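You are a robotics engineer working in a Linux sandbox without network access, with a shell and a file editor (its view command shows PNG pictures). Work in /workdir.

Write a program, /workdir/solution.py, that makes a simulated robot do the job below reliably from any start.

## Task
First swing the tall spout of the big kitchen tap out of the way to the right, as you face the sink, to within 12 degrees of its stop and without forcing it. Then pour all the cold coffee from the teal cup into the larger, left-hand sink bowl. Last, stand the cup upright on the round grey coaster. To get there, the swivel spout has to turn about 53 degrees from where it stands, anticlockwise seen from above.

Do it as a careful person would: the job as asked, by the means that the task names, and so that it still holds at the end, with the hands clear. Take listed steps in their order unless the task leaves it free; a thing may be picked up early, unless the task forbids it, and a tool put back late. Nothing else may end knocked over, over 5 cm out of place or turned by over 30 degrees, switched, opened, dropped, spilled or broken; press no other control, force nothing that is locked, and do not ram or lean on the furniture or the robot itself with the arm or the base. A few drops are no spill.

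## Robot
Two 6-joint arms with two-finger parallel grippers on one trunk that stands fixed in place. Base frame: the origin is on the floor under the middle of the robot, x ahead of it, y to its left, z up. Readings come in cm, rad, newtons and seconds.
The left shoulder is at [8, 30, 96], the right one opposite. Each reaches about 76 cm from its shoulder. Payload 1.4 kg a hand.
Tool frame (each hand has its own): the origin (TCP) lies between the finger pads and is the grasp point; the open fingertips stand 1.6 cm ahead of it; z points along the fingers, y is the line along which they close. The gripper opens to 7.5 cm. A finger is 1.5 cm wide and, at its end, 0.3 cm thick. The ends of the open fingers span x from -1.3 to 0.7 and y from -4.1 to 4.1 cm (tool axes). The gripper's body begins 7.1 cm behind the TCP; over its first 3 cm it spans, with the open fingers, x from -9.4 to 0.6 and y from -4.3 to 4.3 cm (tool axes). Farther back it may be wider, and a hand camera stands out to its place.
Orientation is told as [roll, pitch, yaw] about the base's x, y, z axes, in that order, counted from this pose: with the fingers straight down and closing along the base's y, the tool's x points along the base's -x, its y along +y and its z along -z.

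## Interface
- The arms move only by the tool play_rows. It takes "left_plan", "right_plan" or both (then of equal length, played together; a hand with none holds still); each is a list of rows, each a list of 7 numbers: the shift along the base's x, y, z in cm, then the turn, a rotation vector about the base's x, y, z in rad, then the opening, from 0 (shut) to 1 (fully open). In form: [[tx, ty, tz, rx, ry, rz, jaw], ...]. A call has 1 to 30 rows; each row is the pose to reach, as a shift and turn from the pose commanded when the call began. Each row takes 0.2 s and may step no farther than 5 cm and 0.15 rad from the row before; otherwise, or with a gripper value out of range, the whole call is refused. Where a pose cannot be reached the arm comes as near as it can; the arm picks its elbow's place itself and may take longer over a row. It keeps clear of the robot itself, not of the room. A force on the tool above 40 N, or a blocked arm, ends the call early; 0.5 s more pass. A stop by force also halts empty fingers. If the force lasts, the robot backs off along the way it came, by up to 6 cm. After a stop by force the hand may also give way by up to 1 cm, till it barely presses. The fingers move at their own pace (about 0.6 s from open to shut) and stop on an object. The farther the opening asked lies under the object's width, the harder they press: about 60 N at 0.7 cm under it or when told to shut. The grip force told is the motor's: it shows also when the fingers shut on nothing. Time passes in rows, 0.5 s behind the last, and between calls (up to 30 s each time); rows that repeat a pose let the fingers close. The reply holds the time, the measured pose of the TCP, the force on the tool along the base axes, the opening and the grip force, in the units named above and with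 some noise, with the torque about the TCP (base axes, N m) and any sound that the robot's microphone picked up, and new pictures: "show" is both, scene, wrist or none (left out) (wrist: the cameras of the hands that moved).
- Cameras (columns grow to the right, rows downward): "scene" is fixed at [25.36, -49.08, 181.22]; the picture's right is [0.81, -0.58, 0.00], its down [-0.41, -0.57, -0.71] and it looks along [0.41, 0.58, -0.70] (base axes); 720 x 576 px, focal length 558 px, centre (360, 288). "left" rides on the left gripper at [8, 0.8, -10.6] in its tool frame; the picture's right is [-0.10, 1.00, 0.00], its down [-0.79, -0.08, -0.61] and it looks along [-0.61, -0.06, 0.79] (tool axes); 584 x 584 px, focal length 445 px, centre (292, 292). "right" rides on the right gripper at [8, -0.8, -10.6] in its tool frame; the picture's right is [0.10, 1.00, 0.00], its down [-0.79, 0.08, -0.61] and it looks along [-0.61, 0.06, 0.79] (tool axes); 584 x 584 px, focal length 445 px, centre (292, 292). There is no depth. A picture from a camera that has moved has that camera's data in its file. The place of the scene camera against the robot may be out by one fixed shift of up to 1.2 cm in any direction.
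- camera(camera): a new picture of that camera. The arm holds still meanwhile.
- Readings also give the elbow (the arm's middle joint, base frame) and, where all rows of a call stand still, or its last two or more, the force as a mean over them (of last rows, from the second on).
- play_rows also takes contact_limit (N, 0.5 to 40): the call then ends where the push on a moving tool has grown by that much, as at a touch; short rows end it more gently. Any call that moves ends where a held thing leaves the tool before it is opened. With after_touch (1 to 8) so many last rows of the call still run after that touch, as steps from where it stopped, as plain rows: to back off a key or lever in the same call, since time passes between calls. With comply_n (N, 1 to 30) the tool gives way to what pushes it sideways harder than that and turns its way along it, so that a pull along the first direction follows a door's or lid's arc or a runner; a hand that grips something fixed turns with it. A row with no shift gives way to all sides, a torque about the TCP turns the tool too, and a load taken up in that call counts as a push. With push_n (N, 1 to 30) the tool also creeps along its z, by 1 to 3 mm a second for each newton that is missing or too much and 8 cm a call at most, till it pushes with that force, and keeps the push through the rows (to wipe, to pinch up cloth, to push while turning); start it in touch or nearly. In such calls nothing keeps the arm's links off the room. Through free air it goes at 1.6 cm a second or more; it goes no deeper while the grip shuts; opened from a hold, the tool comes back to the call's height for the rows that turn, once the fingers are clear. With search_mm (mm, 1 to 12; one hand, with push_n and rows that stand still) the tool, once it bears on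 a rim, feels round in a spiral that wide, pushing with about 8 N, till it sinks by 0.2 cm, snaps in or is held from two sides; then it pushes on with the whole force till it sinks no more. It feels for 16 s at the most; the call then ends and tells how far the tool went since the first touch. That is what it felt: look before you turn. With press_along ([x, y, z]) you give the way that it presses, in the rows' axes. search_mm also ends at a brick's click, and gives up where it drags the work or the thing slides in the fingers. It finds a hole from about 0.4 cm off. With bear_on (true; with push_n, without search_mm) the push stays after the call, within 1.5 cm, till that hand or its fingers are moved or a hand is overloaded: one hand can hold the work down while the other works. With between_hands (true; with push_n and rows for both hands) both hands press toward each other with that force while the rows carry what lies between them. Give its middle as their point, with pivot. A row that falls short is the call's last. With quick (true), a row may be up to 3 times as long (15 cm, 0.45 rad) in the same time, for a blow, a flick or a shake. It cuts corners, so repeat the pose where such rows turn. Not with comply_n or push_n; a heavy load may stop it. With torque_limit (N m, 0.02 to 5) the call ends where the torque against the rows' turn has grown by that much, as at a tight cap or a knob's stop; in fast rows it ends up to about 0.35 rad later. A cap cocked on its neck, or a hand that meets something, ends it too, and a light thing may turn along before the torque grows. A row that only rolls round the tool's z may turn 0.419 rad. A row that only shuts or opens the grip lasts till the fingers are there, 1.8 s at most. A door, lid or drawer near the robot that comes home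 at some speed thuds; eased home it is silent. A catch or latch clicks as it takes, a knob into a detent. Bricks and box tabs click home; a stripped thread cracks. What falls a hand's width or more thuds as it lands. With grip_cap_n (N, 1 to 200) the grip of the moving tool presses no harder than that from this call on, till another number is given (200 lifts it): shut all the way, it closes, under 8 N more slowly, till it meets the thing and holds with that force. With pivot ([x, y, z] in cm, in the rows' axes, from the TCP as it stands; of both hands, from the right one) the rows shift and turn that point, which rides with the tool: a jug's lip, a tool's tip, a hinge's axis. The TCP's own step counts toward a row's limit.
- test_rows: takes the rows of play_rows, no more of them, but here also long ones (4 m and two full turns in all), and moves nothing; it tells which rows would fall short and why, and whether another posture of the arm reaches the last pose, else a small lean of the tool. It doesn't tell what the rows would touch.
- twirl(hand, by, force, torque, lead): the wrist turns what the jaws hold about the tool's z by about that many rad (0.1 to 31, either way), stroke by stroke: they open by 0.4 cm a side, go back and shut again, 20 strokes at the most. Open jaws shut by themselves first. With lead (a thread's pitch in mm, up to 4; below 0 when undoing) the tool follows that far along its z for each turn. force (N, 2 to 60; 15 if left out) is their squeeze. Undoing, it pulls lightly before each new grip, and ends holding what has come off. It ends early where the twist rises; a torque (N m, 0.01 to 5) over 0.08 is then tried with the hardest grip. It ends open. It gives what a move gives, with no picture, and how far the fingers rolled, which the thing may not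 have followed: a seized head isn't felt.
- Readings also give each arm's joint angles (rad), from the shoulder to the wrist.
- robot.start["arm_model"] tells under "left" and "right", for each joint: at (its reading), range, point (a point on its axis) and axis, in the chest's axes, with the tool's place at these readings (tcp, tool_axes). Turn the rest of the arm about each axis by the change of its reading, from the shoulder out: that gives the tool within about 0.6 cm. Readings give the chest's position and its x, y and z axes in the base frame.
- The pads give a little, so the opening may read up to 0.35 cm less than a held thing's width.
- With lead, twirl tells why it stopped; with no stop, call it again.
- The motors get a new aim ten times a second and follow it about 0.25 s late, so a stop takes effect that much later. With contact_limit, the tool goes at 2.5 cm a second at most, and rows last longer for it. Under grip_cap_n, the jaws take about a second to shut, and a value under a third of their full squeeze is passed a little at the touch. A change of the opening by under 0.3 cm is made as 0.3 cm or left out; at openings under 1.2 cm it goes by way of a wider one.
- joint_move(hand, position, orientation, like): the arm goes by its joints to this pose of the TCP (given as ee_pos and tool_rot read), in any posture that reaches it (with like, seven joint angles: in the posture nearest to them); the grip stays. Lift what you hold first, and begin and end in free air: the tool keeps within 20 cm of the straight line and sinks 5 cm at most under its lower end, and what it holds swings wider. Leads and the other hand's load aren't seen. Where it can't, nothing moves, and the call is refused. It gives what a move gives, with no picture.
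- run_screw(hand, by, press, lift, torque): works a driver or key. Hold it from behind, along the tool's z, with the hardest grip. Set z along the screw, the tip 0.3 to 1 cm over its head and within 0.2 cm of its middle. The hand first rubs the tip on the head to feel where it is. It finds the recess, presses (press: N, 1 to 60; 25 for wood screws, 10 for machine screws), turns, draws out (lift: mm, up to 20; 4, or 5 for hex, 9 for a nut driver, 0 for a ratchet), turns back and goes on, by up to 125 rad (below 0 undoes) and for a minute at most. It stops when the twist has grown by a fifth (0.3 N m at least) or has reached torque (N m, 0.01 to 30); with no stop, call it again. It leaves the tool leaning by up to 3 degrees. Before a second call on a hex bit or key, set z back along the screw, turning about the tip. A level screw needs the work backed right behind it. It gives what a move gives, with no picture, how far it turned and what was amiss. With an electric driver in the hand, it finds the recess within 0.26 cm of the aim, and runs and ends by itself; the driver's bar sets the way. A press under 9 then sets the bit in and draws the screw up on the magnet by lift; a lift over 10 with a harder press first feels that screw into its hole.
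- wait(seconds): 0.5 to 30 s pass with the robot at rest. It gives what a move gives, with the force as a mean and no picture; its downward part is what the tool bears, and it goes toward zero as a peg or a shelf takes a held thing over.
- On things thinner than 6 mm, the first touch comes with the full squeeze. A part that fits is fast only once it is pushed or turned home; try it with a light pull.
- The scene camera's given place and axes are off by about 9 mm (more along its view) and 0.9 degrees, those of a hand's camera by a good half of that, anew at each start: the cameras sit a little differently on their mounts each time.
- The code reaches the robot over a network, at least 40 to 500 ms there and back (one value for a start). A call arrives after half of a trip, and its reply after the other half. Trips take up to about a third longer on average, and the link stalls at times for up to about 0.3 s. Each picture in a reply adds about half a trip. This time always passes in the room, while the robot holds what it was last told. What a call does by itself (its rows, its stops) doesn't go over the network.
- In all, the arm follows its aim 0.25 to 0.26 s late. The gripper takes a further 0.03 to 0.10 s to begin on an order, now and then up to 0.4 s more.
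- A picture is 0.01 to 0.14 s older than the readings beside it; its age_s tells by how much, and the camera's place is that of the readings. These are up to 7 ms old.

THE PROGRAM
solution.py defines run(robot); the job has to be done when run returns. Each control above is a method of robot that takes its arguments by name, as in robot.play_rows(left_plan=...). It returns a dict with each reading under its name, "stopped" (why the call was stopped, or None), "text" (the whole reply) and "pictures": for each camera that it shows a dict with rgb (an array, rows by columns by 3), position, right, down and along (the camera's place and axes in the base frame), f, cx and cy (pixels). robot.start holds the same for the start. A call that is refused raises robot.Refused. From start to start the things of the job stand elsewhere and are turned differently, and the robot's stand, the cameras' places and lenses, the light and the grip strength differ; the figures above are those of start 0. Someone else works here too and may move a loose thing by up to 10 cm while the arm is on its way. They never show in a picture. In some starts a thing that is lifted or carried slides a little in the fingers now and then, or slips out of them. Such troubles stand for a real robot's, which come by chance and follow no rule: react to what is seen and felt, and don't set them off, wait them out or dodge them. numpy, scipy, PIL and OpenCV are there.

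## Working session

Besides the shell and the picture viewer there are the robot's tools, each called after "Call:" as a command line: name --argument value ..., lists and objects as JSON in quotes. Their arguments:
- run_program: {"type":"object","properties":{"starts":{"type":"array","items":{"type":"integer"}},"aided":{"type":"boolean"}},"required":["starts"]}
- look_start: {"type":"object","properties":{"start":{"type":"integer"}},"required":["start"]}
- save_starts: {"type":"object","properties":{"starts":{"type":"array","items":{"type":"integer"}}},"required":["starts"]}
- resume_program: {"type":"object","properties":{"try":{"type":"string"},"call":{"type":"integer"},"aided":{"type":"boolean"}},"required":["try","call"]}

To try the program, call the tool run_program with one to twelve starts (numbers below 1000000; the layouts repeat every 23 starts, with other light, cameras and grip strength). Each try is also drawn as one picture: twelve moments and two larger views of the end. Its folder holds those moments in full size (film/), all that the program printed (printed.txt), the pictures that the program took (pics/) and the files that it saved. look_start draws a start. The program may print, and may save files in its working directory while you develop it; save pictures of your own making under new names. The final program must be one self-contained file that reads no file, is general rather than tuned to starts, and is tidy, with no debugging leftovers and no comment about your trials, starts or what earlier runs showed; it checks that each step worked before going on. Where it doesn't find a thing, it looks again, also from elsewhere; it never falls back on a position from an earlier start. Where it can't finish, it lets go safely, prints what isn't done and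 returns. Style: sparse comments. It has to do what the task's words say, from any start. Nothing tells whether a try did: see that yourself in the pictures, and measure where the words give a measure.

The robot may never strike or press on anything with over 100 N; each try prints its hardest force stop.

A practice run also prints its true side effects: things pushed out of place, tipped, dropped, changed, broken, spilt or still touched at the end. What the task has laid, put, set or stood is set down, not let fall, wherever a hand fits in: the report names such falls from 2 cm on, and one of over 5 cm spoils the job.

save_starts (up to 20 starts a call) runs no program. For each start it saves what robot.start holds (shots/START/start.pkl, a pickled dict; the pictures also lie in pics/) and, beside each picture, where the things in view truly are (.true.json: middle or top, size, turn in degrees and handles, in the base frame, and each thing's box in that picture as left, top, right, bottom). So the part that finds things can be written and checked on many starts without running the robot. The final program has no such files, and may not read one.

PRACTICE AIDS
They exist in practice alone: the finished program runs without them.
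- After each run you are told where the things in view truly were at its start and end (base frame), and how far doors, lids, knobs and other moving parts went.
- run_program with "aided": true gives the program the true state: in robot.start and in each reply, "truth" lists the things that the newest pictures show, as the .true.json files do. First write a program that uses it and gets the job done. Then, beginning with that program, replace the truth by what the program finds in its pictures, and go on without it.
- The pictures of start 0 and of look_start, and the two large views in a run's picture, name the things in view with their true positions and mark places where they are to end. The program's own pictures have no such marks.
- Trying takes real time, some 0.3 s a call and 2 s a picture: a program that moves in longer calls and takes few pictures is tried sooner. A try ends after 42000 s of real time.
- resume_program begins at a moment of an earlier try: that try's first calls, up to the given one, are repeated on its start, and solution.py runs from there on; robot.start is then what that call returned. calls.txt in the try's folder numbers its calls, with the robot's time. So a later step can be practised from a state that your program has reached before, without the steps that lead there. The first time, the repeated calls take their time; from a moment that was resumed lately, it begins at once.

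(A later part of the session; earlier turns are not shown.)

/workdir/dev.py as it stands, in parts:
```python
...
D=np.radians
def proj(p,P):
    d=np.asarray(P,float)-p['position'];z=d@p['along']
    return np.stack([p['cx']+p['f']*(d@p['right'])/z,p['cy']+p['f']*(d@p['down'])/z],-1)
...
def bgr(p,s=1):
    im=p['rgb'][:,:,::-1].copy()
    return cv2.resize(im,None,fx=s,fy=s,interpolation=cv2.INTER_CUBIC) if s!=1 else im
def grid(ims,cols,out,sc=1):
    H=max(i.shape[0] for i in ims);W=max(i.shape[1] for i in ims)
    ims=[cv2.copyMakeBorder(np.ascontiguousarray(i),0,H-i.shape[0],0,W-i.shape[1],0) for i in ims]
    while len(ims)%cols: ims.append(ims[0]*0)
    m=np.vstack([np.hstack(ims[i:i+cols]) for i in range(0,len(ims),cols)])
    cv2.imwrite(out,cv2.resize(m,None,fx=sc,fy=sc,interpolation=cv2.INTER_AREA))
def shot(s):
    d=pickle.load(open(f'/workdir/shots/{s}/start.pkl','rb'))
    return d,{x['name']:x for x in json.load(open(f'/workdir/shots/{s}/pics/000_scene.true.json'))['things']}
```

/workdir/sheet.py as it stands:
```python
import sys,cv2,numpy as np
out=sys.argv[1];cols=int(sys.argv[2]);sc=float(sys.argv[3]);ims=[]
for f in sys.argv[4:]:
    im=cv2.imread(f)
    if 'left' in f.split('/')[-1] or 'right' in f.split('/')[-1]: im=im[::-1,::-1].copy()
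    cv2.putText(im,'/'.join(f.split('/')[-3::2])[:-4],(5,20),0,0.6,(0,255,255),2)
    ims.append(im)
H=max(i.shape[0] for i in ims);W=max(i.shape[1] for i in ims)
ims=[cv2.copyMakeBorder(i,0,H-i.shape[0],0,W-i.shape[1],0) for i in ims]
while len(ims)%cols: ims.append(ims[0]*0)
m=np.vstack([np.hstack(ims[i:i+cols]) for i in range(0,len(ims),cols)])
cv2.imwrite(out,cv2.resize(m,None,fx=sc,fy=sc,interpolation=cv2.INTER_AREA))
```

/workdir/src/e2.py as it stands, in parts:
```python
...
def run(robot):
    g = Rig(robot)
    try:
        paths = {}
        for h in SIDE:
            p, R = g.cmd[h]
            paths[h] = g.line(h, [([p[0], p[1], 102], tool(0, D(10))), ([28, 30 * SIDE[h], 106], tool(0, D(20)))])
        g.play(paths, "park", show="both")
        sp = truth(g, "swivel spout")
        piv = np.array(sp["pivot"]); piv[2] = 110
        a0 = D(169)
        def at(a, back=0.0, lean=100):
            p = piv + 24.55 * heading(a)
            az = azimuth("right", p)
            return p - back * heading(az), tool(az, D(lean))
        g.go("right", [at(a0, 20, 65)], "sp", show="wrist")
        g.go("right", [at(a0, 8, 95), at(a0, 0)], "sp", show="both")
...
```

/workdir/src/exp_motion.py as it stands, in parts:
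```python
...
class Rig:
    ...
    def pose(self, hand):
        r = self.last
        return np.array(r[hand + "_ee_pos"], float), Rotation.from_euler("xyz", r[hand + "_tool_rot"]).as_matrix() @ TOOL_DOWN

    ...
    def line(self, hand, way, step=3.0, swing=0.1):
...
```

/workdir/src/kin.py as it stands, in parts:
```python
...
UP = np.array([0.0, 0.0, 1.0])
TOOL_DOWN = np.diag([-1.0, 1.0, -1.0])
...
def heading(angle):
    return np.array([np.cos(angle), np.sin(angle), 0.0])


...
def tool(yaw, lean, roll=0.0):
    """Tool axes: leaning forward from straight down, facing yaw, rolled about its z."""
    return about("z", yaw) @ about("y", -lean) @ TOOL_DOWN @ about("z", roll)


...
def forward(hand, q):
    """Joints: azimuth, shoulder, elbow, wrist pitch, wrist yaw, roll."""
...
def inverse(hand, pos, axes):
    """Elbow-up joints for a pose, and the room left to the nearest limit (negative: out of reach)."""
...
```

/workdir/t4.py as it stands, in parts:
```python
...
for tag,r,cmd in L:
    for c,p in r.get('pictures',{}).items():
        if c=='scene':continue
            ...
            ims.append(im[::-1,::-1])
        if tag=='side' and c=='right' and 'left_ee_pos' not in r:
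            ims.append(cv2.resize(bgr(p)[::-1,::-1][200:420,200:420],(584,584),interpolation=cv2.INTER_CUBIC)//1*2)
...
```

```bash
cd /workdir; cut -c1-260 runs/004_start0/printed.txt | head -52
```

```text
park left t 2.1 pos [ 28.1  30.1 106.1] err [0.11 0.12 0.06] [ 0.1 -0.1  0.2] F [1.0, -0.9, -0.2] w 7.5 0.1 None
park right t 2.1 pos [ 28.  -30.  105.8] err [-0.01  0.   -0.19] [-0.1  0.3 -0. ] F [0.5, -1.8, -2.7] w 7.5 0.1 None
sp right t 5.5 pos [ 53.9 -16.3 109.8] err [-0.31 -0.16 -0.16] [ 0.   0.4 -0.4] F [-4.3, -1.4, -2.8] w 7.5 0.0 None
sp right t 8.5 pos [ 72.9 -10.7 110.3] err [-0.46 -0.12  0.33] [ 0.1 -0.  -0.2] F [-4.9, -1.7, 0.0] w 7.5 0.2 None
sp right t 10.7 pos [ 73.  -10.8 110.2] err [-0.39 -0.2   0.25] [ 0.1 -0.1 -0.3] F [-6.4, -2.5, -0.7] w 4.4 0.0 None
sp right t 12.7 pos [ 72.8 -13.4 109.1] err [-0.19  1.62 -0.94] [-0.2  0.9  2.5] F [5.1, 3.6, -1.0] w 4.42 0.9 None
-32.8
sp right t 14.8 pos [ 73.3 -18.2 109.1] err [-0.04  1.29 -0.87] [-0.   0.8  2.8] F [0.7, 0.2, -1.0] w 4.42 0.4 None
-20.7
sp right t 16.9 pos [ 74.1 -22.5 109.7] err [-0.35  1.28 -0.3 ] [-0.   0.7  1.9] F [-4.8, 1.0, -1.0] w 4.42 0.2 None
-10.2
sp right t 18.9 pos [ 76.  -26.6 110.4] err [-0.35  1.17  0.4 ] [-0.  -0.2  1.7] F [-6.4, 1.6, -0.2] w 4.42 0.7 None
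0.1
sp right t 20.9 pos [ 78.7 -30.2 110.6] err [-0.29  1.21  0.65] [ 0.2 -0.5  1.6] F [-7.8, 1.9, -1.1] w 4.42 0.5 None
9.3
sp right t 24.7 pos [ 57.1 -31.  109. ] err [ 0.11  0.03 -1.05] [0.1 0.8 0.2] F [1.7, 0.3, -0.5] w 7.5 0.0 None
park right t 28.1 pos [ 28.1 -30.2 106.1] err [ 0.12 -0.16  0.11] [ 0.1 -0.4  0.1] F [0.7, 0.5, 1.7] w 7.5 0.1 None
cup left t 31.2 pos [ 55.7  30.7 105.5] err [-0.21 -0.04  0.14] [ 0.2  0.1 -0.2] F [-5.3, -0.2, -2.1] w 4.0 0.0 None
cup left t 33.0 pos [ 60.6  30.8 102.9] err [-0.33 -0.08  0.  ] [ 0.2  0.3 -0.2] F [-5.4, 0.0, -1.3] w 4.0 0.0 None
cup left t 35.0 pos [62.  30.8 99.1] err [ 0.07 -0.07  0.72] [ 0.2 -0.6 -0.2] F [0.3, -0.5, 1.8] w 4.0 0.2 None
grip left t 37.6 pos [62.  30.6 99.2] err [ 0.08 -0.21  0.78] [-0.1 -0.7 -0.4] F [-1.4, 0.5, 3.0] w 0.98 59.8 None
{'name': 'teal coffee cup', 'centre': [61.3, 25.8, 95.8], 'size': [11.0, 7.4, 8.5], 'yaw': -102.0, 'tilt': 0, 'foot_top_z': [91.5, 100.1], 'handles': [[60.4, 21.1, 95.9]]}
lift left t 39.5 pos [60.8 30.8 99.5] err [-1.1  -0.07 -1.91] [ 0.   4.  -0.4] F [-6.6, -0.2, -5.1] w 0.98 59.7 None
{'name': 'teal coffee cup', 'centre': [59.9, 25.9, 96.0], 'size': [11.0, 7.4, 8.5], 'yaw': -101.0, 'tilt': 4, 'foot_top_z': [91.4, 100.5], 'handles': [[59.0, 21.2, 96.2]]}
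carry left t 44.6 pos [57.4  8.4 98.3] err [-1.1   0.81 -2.14] [2.4 3.8 0.5] F [-5.7, 2.9, -5.0] w 0.96 60.3 None
pour left t 47.5 pos [62.4  5.5 99.4] err [-1.24  0.88 -3.02] [2.3 5.2 0.7] F [-5.0, 3.1, -4.0] w 0.96 59.5 None
{'name': 'teal coffee cup', 'centre': [59.8, 3.3, 94.3], 'size': [11.0, 7.4, 8.5], 'yaw': -141.0, 'tilt': 19, 'foot_top_z': [88.4, 100.2], 'handles': [[56.2, 0.4, 92.9]]} ["left joints allow a turn about the tool's z of: [1.571, -2.443]", 'chest position: [0.0
pour left t 50.5 pos [ 66.3   1.7 100.5] err [-1.02  0.66 -4.16] [2.7 6.7 0.5] F [-5.2, 2.7, -4.4] w 0.96 60.5 None
{'name': 'teal coffee cup', 'centre': [64.7, 1.2, 94.3], 'size': [11.0, 7.4, 8.5], 'yaw': -157.0, 'tilt': 39, 'foot_top_z': [87.3, 101.3], 'handles': [[61.2, -0.3, 91.5]]} ["left joints allow a turn about the tool's z of: [1.222, -2.793]", 'chest position: [0.
pour left t 53.5 pos [ 65.8  -0.4 100.5] err [-0.39  0.36 -5.94] [3.3 8.2 0.4] F [5.1, -2.1, -4.6] w 0.96 59.8 None
{'name': 'teal coffee cup', 'centre': [66.0, 0.5, 93.9], 'size': [11.0, 7.4, 8.5], 'yaw': 179.0, 'tilt': 60, 'foot_top_z': [86.5, 101.4], 'handles': [[63.3, 0.5, 89.9]]} ["left joints allow a turn about the tool's z of: [0.873, -3.142]", 'chest position: [0.02
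pour left t 56.5 pos [ 64.2  -2.4 102. ] err [ 0.2   0.07 -5.24] [2.8 7.4 0.1] F [4.4, -2.5, -3.6] w 0.94 60.0 None
{'name': 'teal coffee cup', 'centre': [66.6, -0.6, 96.2], 'size': [11.0, 7.4, 8.5], 'yaw': 126.0, 'tilt': 84, 'foot_top_z': [89.4, 102.9], 'handles': [[65.6, 0.5, 91.6]]} ["left joints allow a turn about the tool's z of: [0.349, -3.491]", 'chest position: [0.0
pour left t 59.4 pos [ 61.9  -4.  104.1] err [ 0.42  0.11 -2.78] [1.7 5.3 0.1] F [0.1, 0.6, 0.1] w 0.94 60.1 None
{'name': 'teal coffee cup', 'centre': [66.2, -1.5, 100.1], 'size': [11.0, 7.4, 8.5], 'yaw': 65.0, 'tilt': 109, 'foot_top_z': [92.6, 107.6], 'handles': [[67.0, 0.6, 95.8]]} ["left joints allow a turn about the tool's z of: [0.0, -3.84]", 'chest position: [0.01,
back left t 69.1 pos [64.1  3.9 99.8] err [-0.51  0.09 -3.26] [ 2.1  3.7 -0.3] F [11.9, -5.9, 0.1] w 0.94 60.1 None
back left t 72.4 pos [57.9  7.7 98. ] err [-0.56  0.08 -2.45] [ 2.3  3.2 -0.7] F [6.2, -2.2, -1.6] w 0.94 59.8 None
{'name': 'teal coffee cup', 'centre': [55.2, 3.7, 94.2], 'size': [11.0, 7.4, 8.5], 'yaw': -126.0, 'tilt': 4, 'foot_top_z': [89.5, 98.8], 'handles': [[52.4, -0.2, 94.3]]}
carry left t 76.3 pos [ 47.3  28.5 100. ] err [-0.62  0.12 -1.5 ] [0.6 3.3 0.2] F [4.4, -0.5, -0.5] w 0.91 60.2 None
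{'name': 'teal coffee cup', 'centre': [46.4, 23.7, 96.4], 'size': [11.0, 7.4, 8.5], 'yaw': -104.0, 'tilt': 2, 'foot_top_z': [92.0, 100.9], 'handles': [[45.2, 19.0, 96.6]]}
down left t 78.6 pos [47.7 28.4 99.9] err [-0.3   0.06 -0.14] [ 0.1  1.3 -0.2] F [3.9, 0.0, 3.5] w 0.91 59.9 None
{'name': 'teal coffee cup', 'centre': [46.8, 23.6, 96.4], 'size': [11.0, 7.4, 8.5], 'yaw': -104.0, 'tilt': 1, 'foot_top_z': [92.0, 100.7], 'handles': [[45.6, 19.0, 96.5]]}
down left t 80.2 pos [47.8 28.4 99.8] err [-0.18  0.    0.35] [-0.1  0.4 -0.2] F [2.2, 0.3, 4.9] w 0.91 59.7 None
{'name': 'teal coffee cup', 'centre': [46.9, 23.6, 96.4], 'size': [11.0, 7.4, 8.5], 'yaw': -104.0, 'tilt': 2, 'foot_top_z': [92.0, 100.8], 'handles': [[45.8, 18.9, 96.5]]}
down left t 81.9 pos [47.9 28.3 99.9] err [-0.06 -0.07  0.89] [-0.2 -0.6 -0.3] F [2.1, 0.0, 5.4] w 0.91 60.7 None
{'name': 'teal coffee cup', 'centre': [47.1, 23.5, 96.5], 'size': [11.0, 7.4, 8.5], 'yaw': -104.0, 'tilt': 2, 'foot_top_z': [92.0, 100.9], 'handles': [[46.0, 18.9, 96.6]]}
down left t 83.5 pos [48.2 28.3 99.9] err [ 0.21 -0.06  1.41] [-0.4 -1.7 -0.4] F [0.6, 0.3, 7.0] w 0.91 59.8 None
{'name': 'teal coffee cup', 'centre': [47.5, 23.4, 96.5], 'size': [11.0, 7.4, 8.5], 'yaw': -104.0, 'tilt': 4, 'foot_top_z': [92.0, 101.1], 'handles': [[46.3, 18.8, 96.7]]}
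open left t 86.7 pos [ 47.   28.4 103.3] err [ 0.   -0.06 -0.72] [ 0.   0.6 -0. ] F [0.7, 0.5, -2.4] w 3.5 0.1 None
away left t 88.4 pos [ 44.2  28.5 107.4] err [ 0.22 -0.09 -0.62] [ 0.   0.4 -0. ] F [1.6, 0.0, -2.2] w 3.5 0.1 None
```

View /workdir/runs/004_start0/film.png

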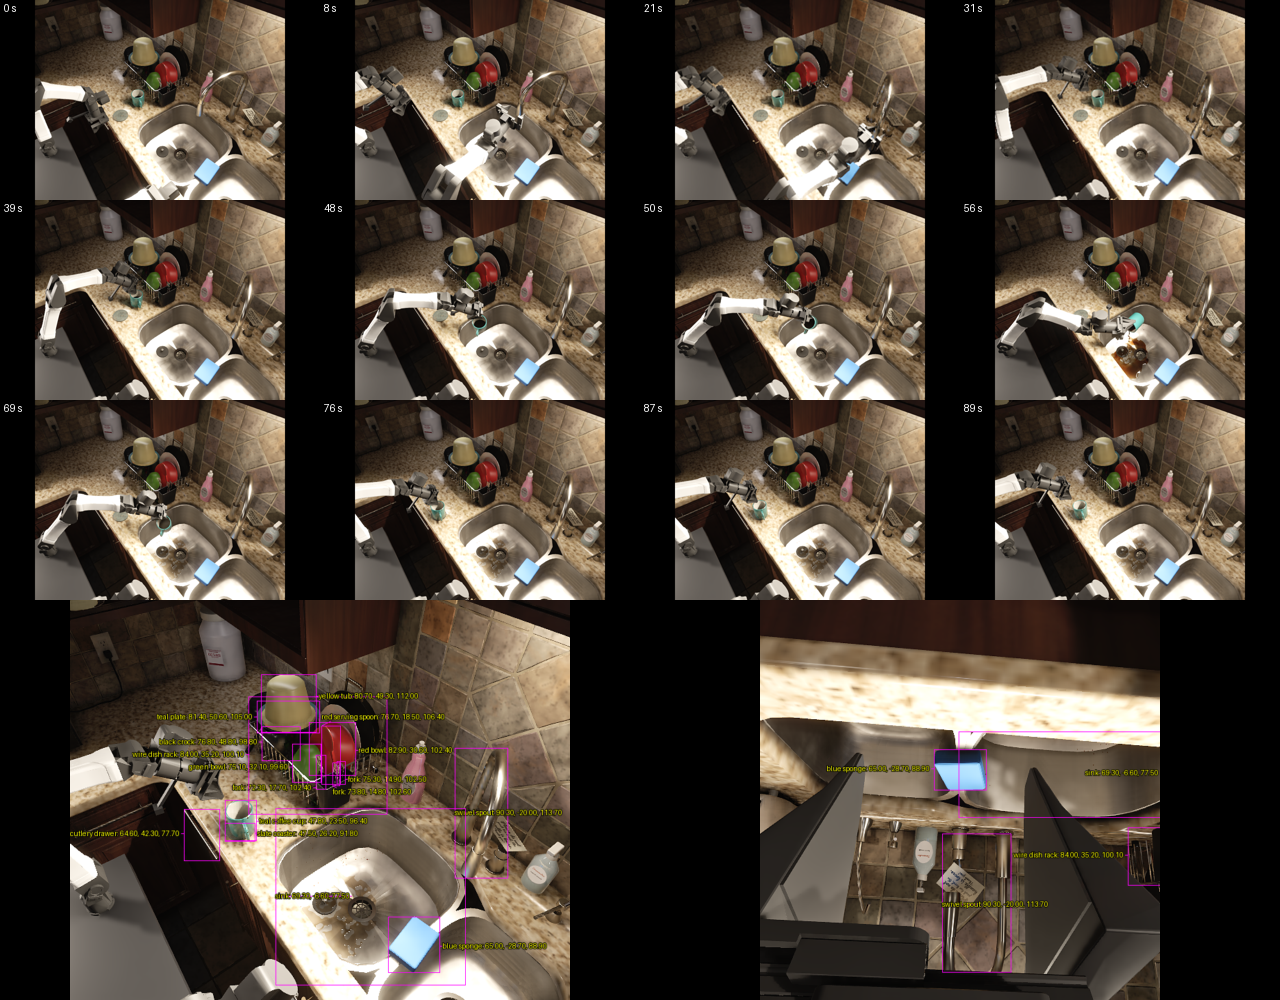

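```bash
cd /workdir; python3 sheet.py v/a.png 6 0.55 $(ls runs/004_start0/pics/*{left,right}.png | sort | grep -v 000_ | grep -v 001_);  python3 sheet.py v/b.png 4 0.66 $(ls runs/004_start0/pics/*scene.png | sort | grep -v 000_ )
```

```text
(no output)
```

View /workdir/v/a.png

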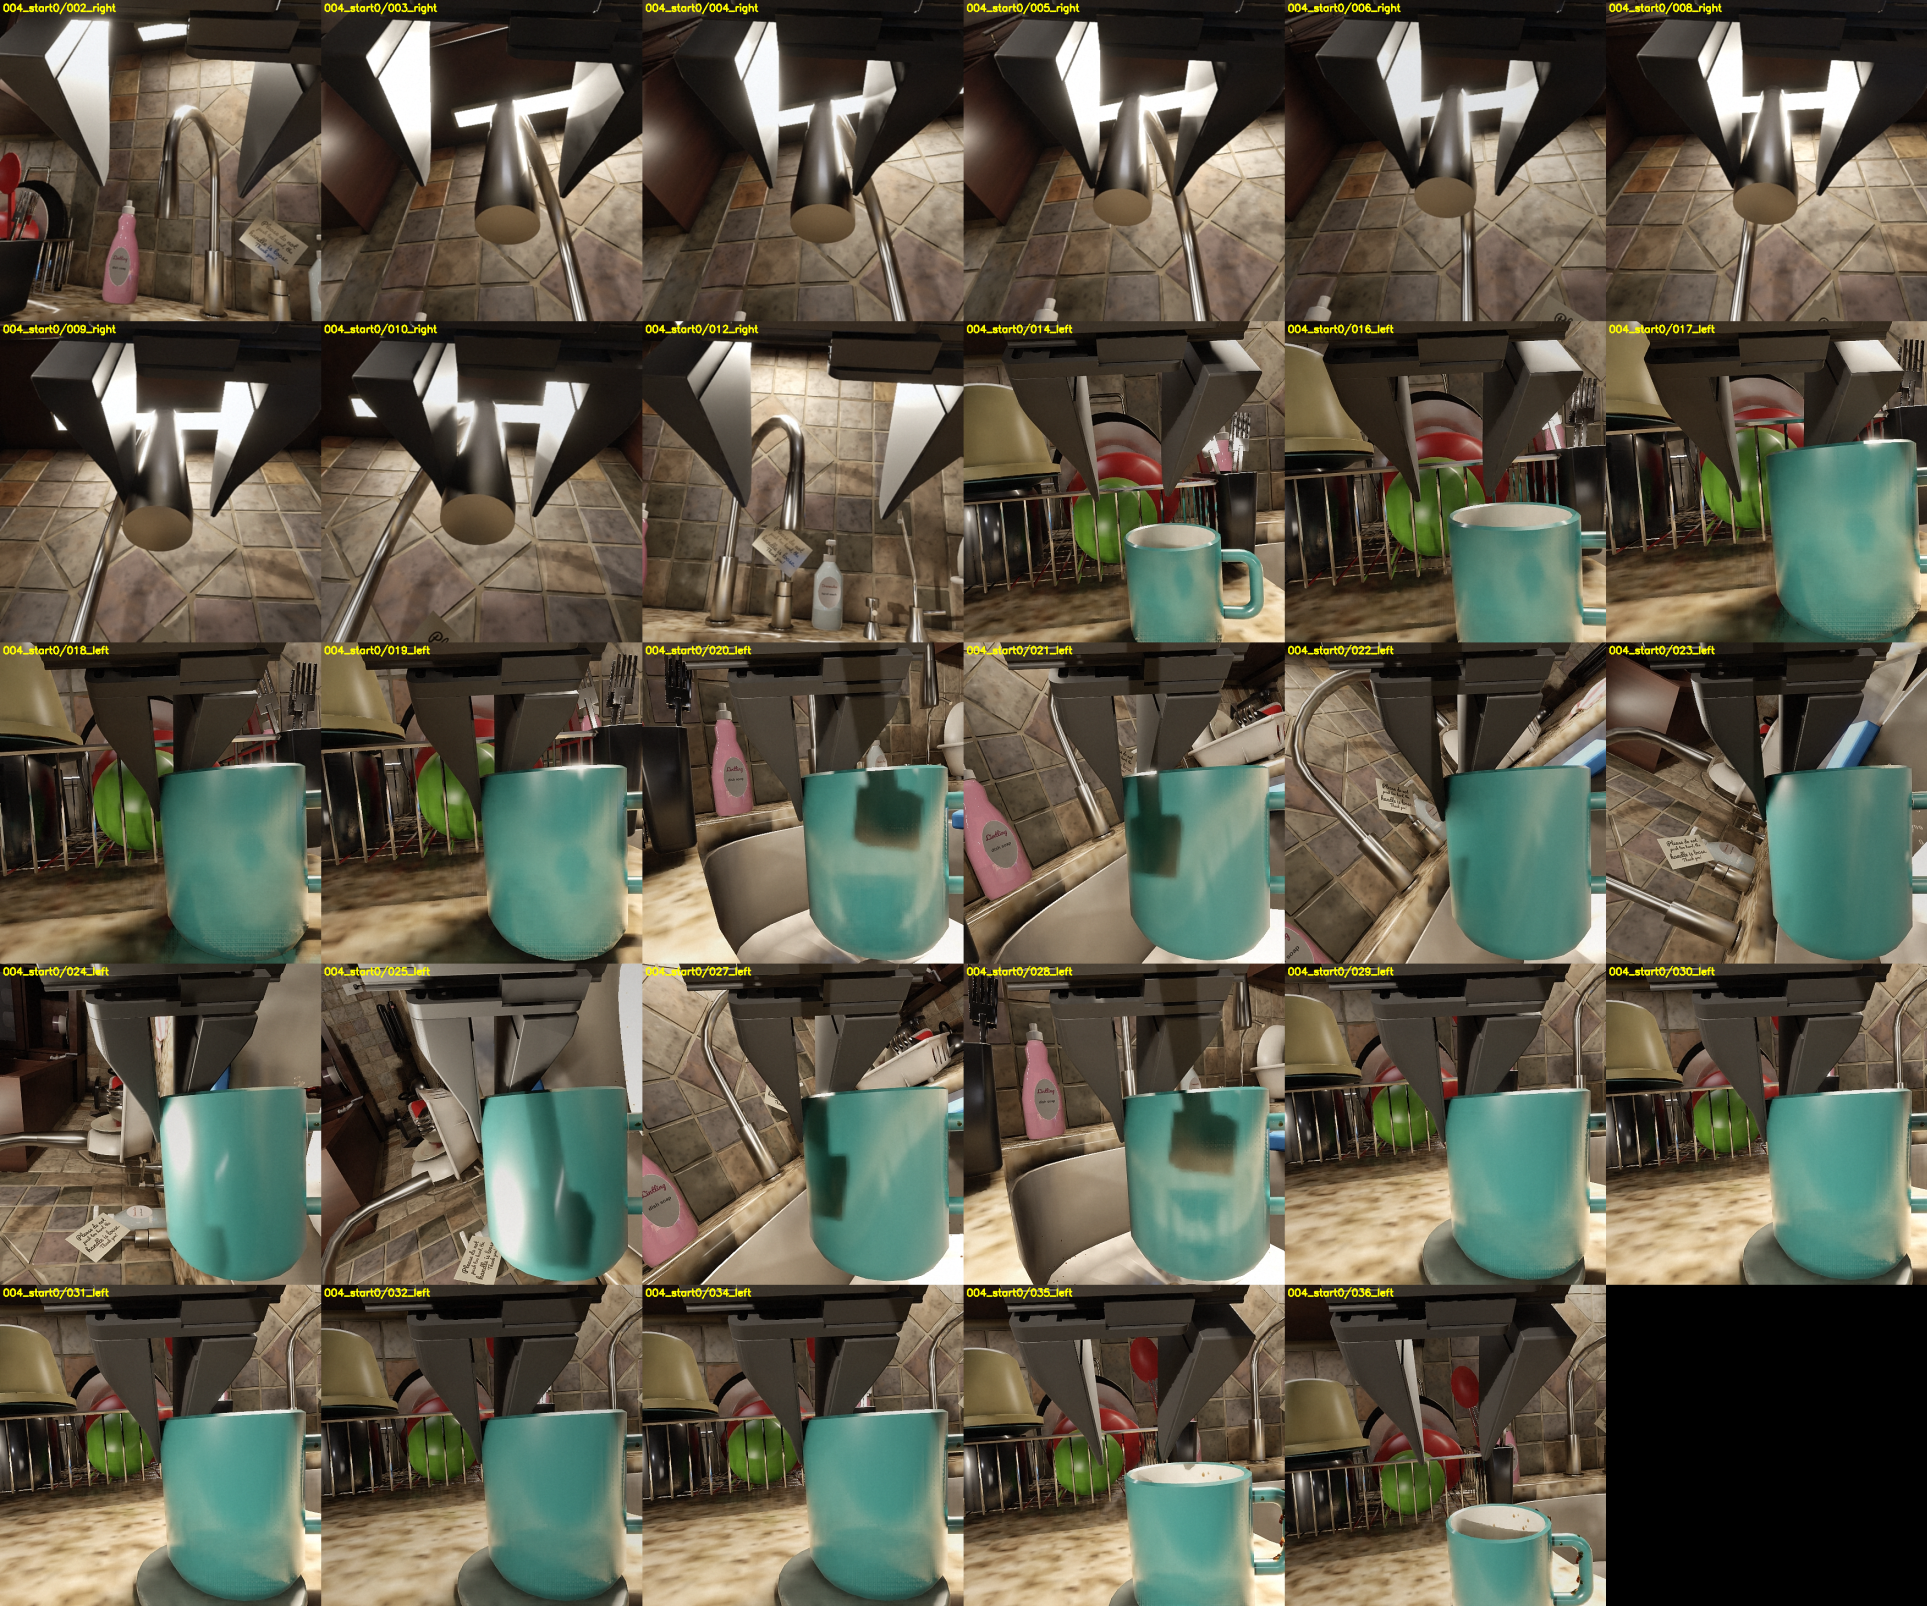

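View /workdir/v/b.png

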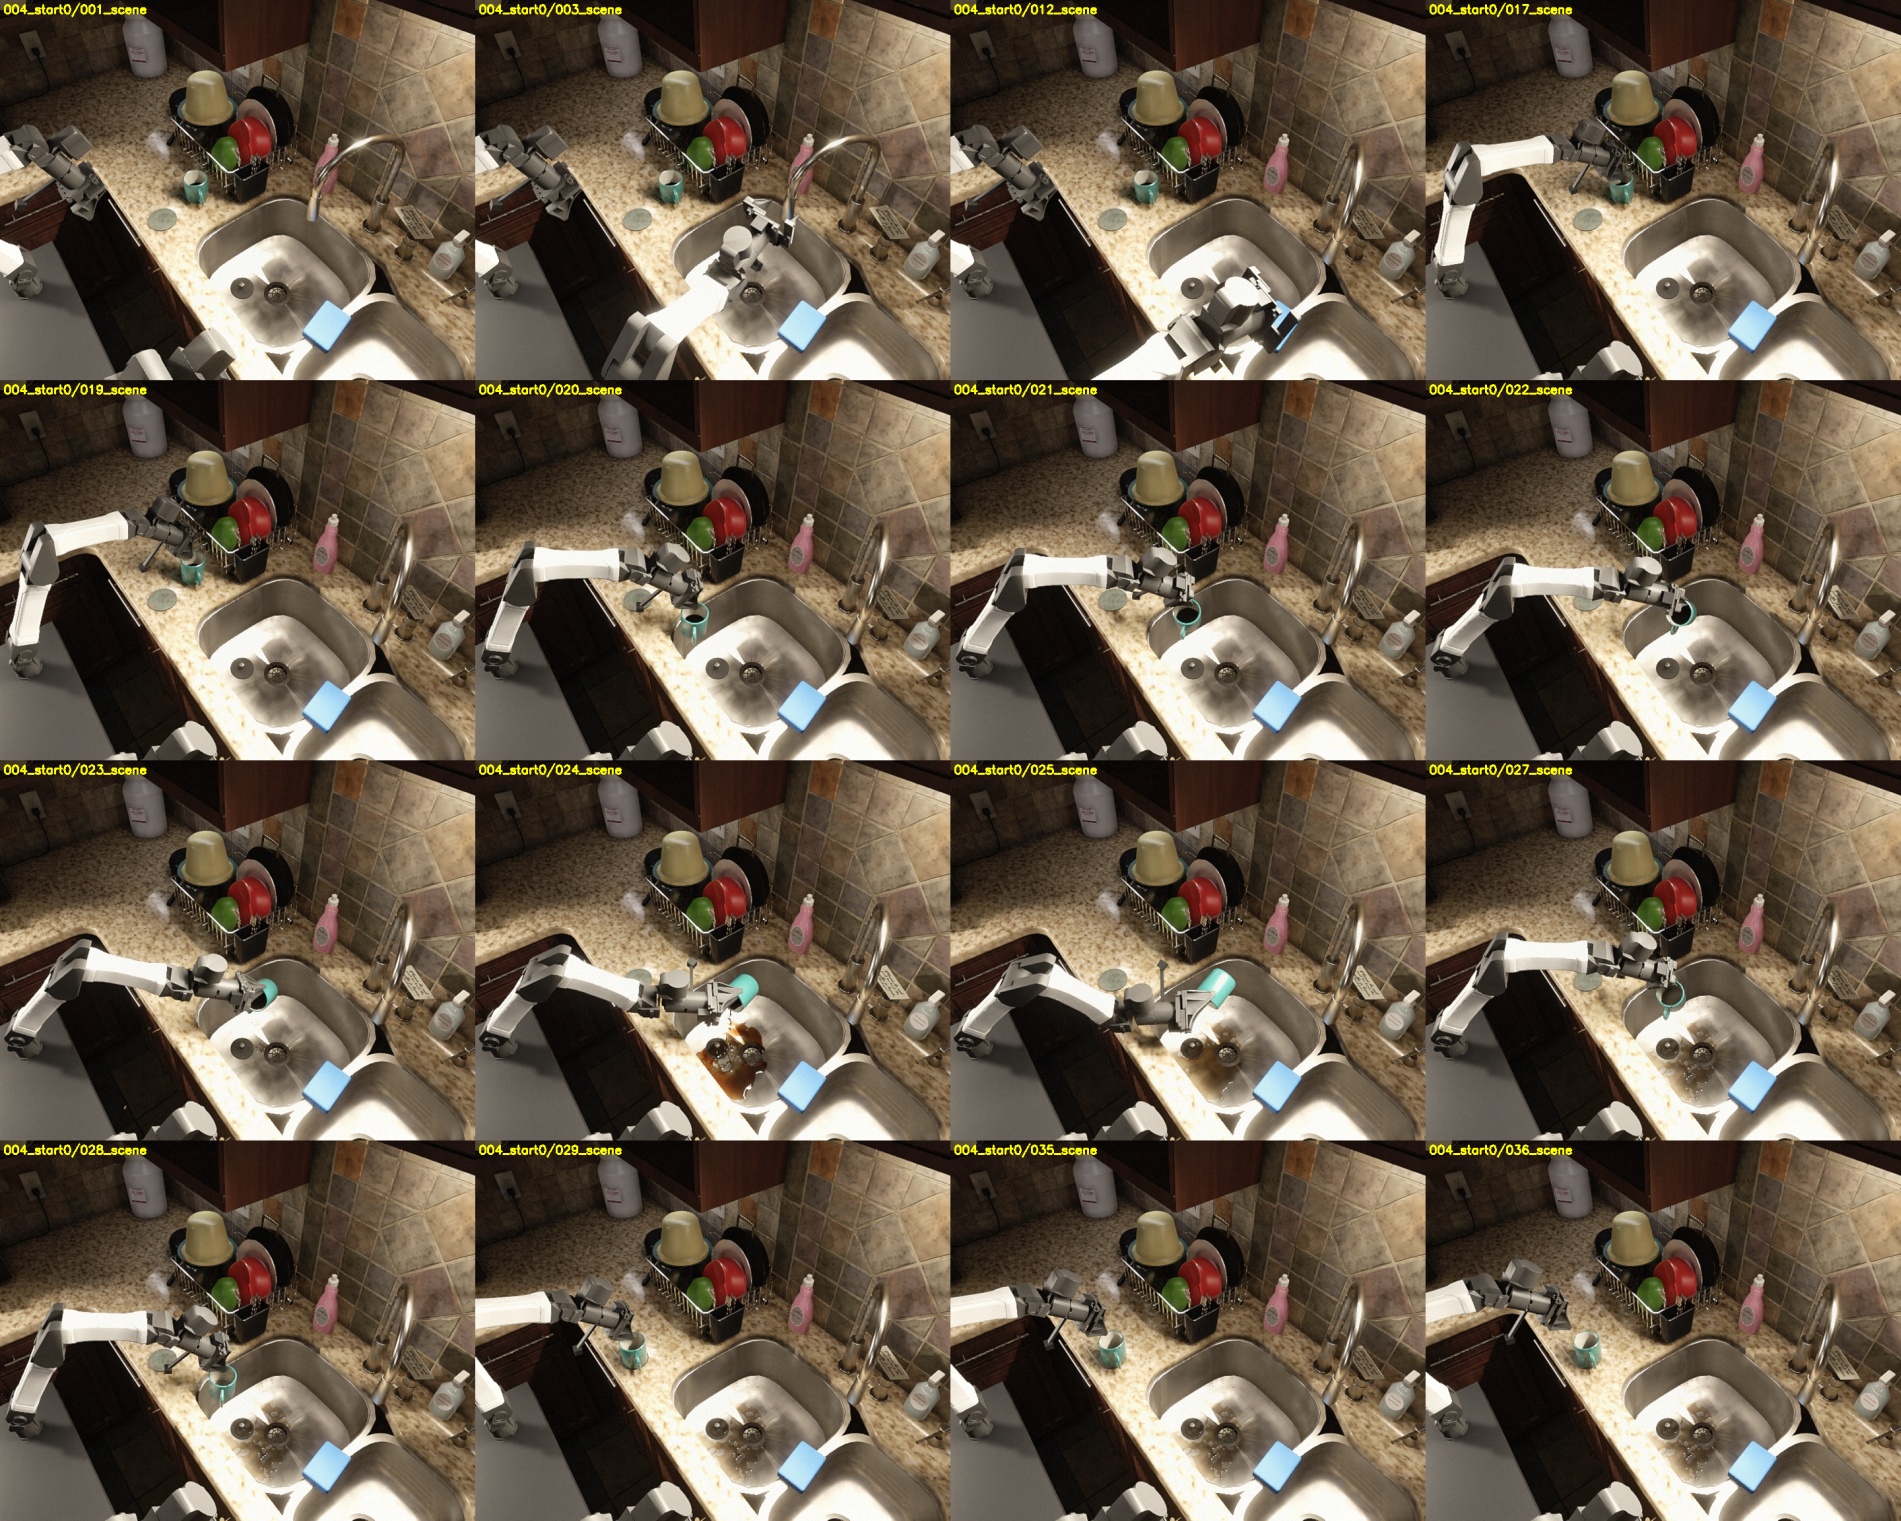

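```bash
cd /workdir; cat > t7.py <<'E'
from dev import *
L=pickle.load(open('runs/004_start0/log.pkl','rb'))
def pose(r,h): return np.array(r[h+'_ee_pos']),Rotation.from_euler('xyz',r[h+'_tool_rot']).as_matrix()@TOOL_DOWN
def grav(h,q,com):
    out=[]
    f=lambda q:(lambda p,R:(p+R@com)[2])(*forward(h,q))
    return np.array([(f(q+1e-4*e)-f(q))/1e-4/100 for e in np.eye(6)])
com=tool(0,D(50)).T@np.array([-.5,-3.4,-3.5])
for tag,r,cmd in L:
    if 'left_ee_pos' not in r: continue
    h='right' if tag=='sp' else 'left'
    qm=inverse(h,*pose(r,h))[0];qc=inverse(h,*cmd[h])[0]
    print(tag.ljust(6),qc,np.degrees(qm-qc),-grav(h,qm,com))
ims=[]
for s in [15,37,39,7,28,0]:
    d,T=shot(s);p=d['pictures']['scene'];piv=np.array(T['swivel spout']['pivot'])
    u,z=np.meshgrid(np.arange(-5,31,1/16),np.arange(42,-3,-1/16))
    uv=proj(p,piv+u[...,None]*heading(D(169))+z[...,None]*UP).astype(np.float32)
    im=cv2.remap(bgr(p),uv[...,0],uv[...,1],cv2.INTER_CUBIC)
    for a in range(0,31,5): cv2.line(im,((a+5)*16,0),((a+5)*16,720),(0,255,0),1)
    for a in range(0,41,5): cv2.line(im,(0,(42-a)*16),(720,(42-a)*16),(0,255,0),1)
    ims.append(im)
grid(ims,3,'v/a.png')
ims=[]
for s in [0,3,7,13,16,9]:
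    d,T=shot(s);p=d['pictures']['scene'];piv=np.array(T['swivel spout']['pivot'])
    y,x=np.meshgrid(np.arange(45,-50,-1/7),np.arange(10,-65,-1/7))
    uv=proj(p,piv+np.stack([x,y,0*x],-1)).astype(np.float32)
    im=cv2.remap(bgr(p),uv[...,0],uv[...,1],cv2.INTER_CUBIC)
    for a in range(-50,45,10): cv2.line(im,((45-a)*7,0),((45-a)*7,720),(0,255,0),1);cv2.putText(im,str(a),((45-a)*7,12),0,.4,(0,255,255))
    for a in range(-60,10,10): cv2.line(im,(0,(10-a)*7),(720,(10-a)*7),(0,255,0),1);cv2.putText(im,str(a),(0,(10-a)*7),0,.4,(0,255,255))
    ims.append(im)
grid(ims,3,'v/b.png')
E
python3 t7.py
```

```text
park   [ 0.   -0.3   1.75  1.34  0.    0.  ] [ 0.23  0.17 -0.24 -0.04  0.1   0.05] [-0.    0.18  0.26  0.02  0.03  0.01]
sp     [ 0.28  0.12  1.62  0.27 -0.   -0.  ] [-0.   -0.52  0.61  0.34 -0.28  0.27] [-0.    0.48  0.45  0.2   0.01  0.03]
sp     [ 0.28  0.8   1.19 -0.59 -0.    0.  ] [ 0.06 -1.38  1.73 -0.42 -0.24  0.05] [-0.    0.7   0.52  0.27 -0.01  0.03]
sp     [ 0.28  0.8   1.19 -0.59 -0.   -0.  ] [ 0.01 -1.23  1.64 -0.49 -0.36  0.  ] [-0.    0.7   0.52  0.27 -0.01  0.03]
sp     [ 0.22  0.73  1.31 -0.64 -0.   -0.  ] [ 0.98  0.79 -0.06  0.17  1.49  0.22] [-0.    0.69  0.51  0.27 -0.    0.03]
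sp     [ 0.16  0.71  1.34 -0.65  0.    0.  ] [ 0.51  0.76 -0.04  0.06  2.2   0.46] [-0.    0.69  0.51  0.27 -0.    0.03]
sp     [ 0.09  0.73  1.3  -0.63 -0.   -0.  ] [ 0.81 -0.53  0.88  0.38  1.08  0.23] [-0.    0.69  0.51  0.27 -0.    0.03]
sp     [ 0.03  0.81  1.17 -0.58  0.    0.  ] [ 0.72 -0.94  0.92 -0.17  0.98  0.12] [-0.    0.71  0.52  0.27 -0.01  0.03]
sp     [-0.02  0.94  0.92 -0.47 -0.   -0.  ] [ 0.73 -1.11  1.08 -0.5   0.86  0.35] [-0.    0.73  0.52  0.27 -0.01  0.03]
sp     [-0.02  0.15  1.58  0.28 -0.    0.  ] [-0.05  0.57  1.13 -0.92  0.29 -0.03] [-0.    0.49  0.45  0.2   0.01  0.03]
park   [ 0.   -0.3   1.75  1.34  0.    0.  ] [ 0.15  0.18 -0.25  0.07  0.1   0.03] [-0.    0.18  0.26  0.02  0.03  0.01]
cup    [ 0.01  0.28  1.42  0.57  0.01 -0.01] [-0.07 -0.37  0.1   0.37  0.01  0.23] [-0.    0.47  0.4   0.15  0.02  0.03]
cup    [ 0.01  0.48  1.24  0.55  0.01 -0.01] [-0.1  -0.6   0.72  0.15  0.04  0.21] [-0.    0.52  0.4   0.15  0.02  0.03]
cup    [ 0.01  0.52  1.36  0.39  0.01 -0.  ] [-0.1  -0.37 -0.7   0.48  0.04  0.21] [-0.    0.54  0.41  0.15  0.02  0.03]
grip   [ 0.01  0.52  1.36  0.39  0.01 -0.  ] [-0.14 -0.45 -0.65  0.39 -0.25  0.07] [-0.    0.54  0.41  0.15  0.02  0.03]
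lift   [ 0.01  0.52  1.24  0.51  0.01 -0.  ] [-0.01  0.55  1.13  2.31 -0.23  0.34] [-0.    0.52  0.39  0.14  0.02  0.02]
carry  [-0.4   0.57  1.2   0.5   0.   -0.  ] [0.06 0.4  1.62 2.43 0.8  0.28] [-0.    0.53  0.39  0.13  0.02  0.02]
pour   [-0.44  0.7   1.05  0.35  0.    0.39] [ 0.18  0.34  2.19  3.22  0.36 -0.38] [-0.    0.59  0.42  0.16  0.    0.  ]
pour   [-0.49  0.8   0.95  0.17  0.    0.78] [ 0.12  1.03  1.67  4.45  0.03 -0.81] [-0.    0.64  0.45  0.2  -0.01 -0.02]
pour   [-0.53  0.71  1.26 -0.22 -0.    1.17] [ 0.15  2.76  0.79  5.17 -0.1  -1.28] [-0.    0.65  0.47  0.23 -0.02 -0.05]
pour   [-0.58  0.69  1.49 -0.61 -0.    1.56] [ 0.19  2.44  0.4   4.88 -0.19 -1.65] [-0.    0.66  0.48  0.25 -0.01 -0.07]
pour   [-0.61  0.77  1.62 -0.99 -0.    1.95] [ 0.25  0.32  0.69  4.3   0.02 -1.64] [-0.    0.65  0.47  0.26  0.01 -0.08]
wait   [-0.61  0.77  1.62 -0.99 -0.    1.95] [ 0.27  0.35  0.75  4.21 -0.11 -1.65] [-0.    0.65  0.47  0.26  0.01 -0.08]
back   [-0.45  0.72  1.02  0.31  0.    0.49] [-0.14  1.62  1.47  1.14 -0.03  0.32] [-0.    0.61  0.43  0.18 -0.   -0.  ]
back   [-0.4   0.57  1.2   0.5   0.   -0.  ] [-0.31  1.86  0.37  1.58  0.3   0.86] [-0.    0.54  0.39  0.14  0.02  0.02]
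carry  [-0.03 -0.03  1.92  0.37 -0.01  0.01] [-0.09  1.17  0.3   1.83  0.51  0.19] [-0.    0.39  0.39  0.14  0.02  0.02]
down   [-0.03 -0.02  1.98  0.31 -0.01  0.01] [ 0.09  0.2  -0.68  1.78 -0.13  0.24] [-0.    0.39  0.4   0.15  0.02  0.03]
down   [-0.03 -0.02  1.99  0.29 -0.01  0.01] [ 0.09 -0.24 -0.84  1.53 -0.28  0.15] [-0.    0.39  0.4   0.15  0.02  0.03]
down   [-0.03 -0.02  2.01  0.27 -0.01  0.01] [ 0.02 -0.82 -0.87  1.11 -0.31  0.05] [-0.    0.39  0.4   0.15  0.02  0.03]
down   [-0.03 -0.01  2.03  0.25 -0.01  0.01] [ 0.19 -1.11 -1.1   0.54 -0.7   0.11] [-0.    0.4   0.41  0.16  0.02  0.03]
open   [-0.03 -0.07  1.86  0.48 -0.01  0.01] [-0.11  0.44  0.85 -0.68  0.08 -0.05] [-0.    0.38  0.4   0.15  0.02  0.03]
away   [-0.03 -0.17  1.79  0.65 -0.01  0.01] [-0.16  0.54  0.74 -0.91  0.11 -0.09] [-0.    0.36  0.4   0.15  0.02  0.03]
```

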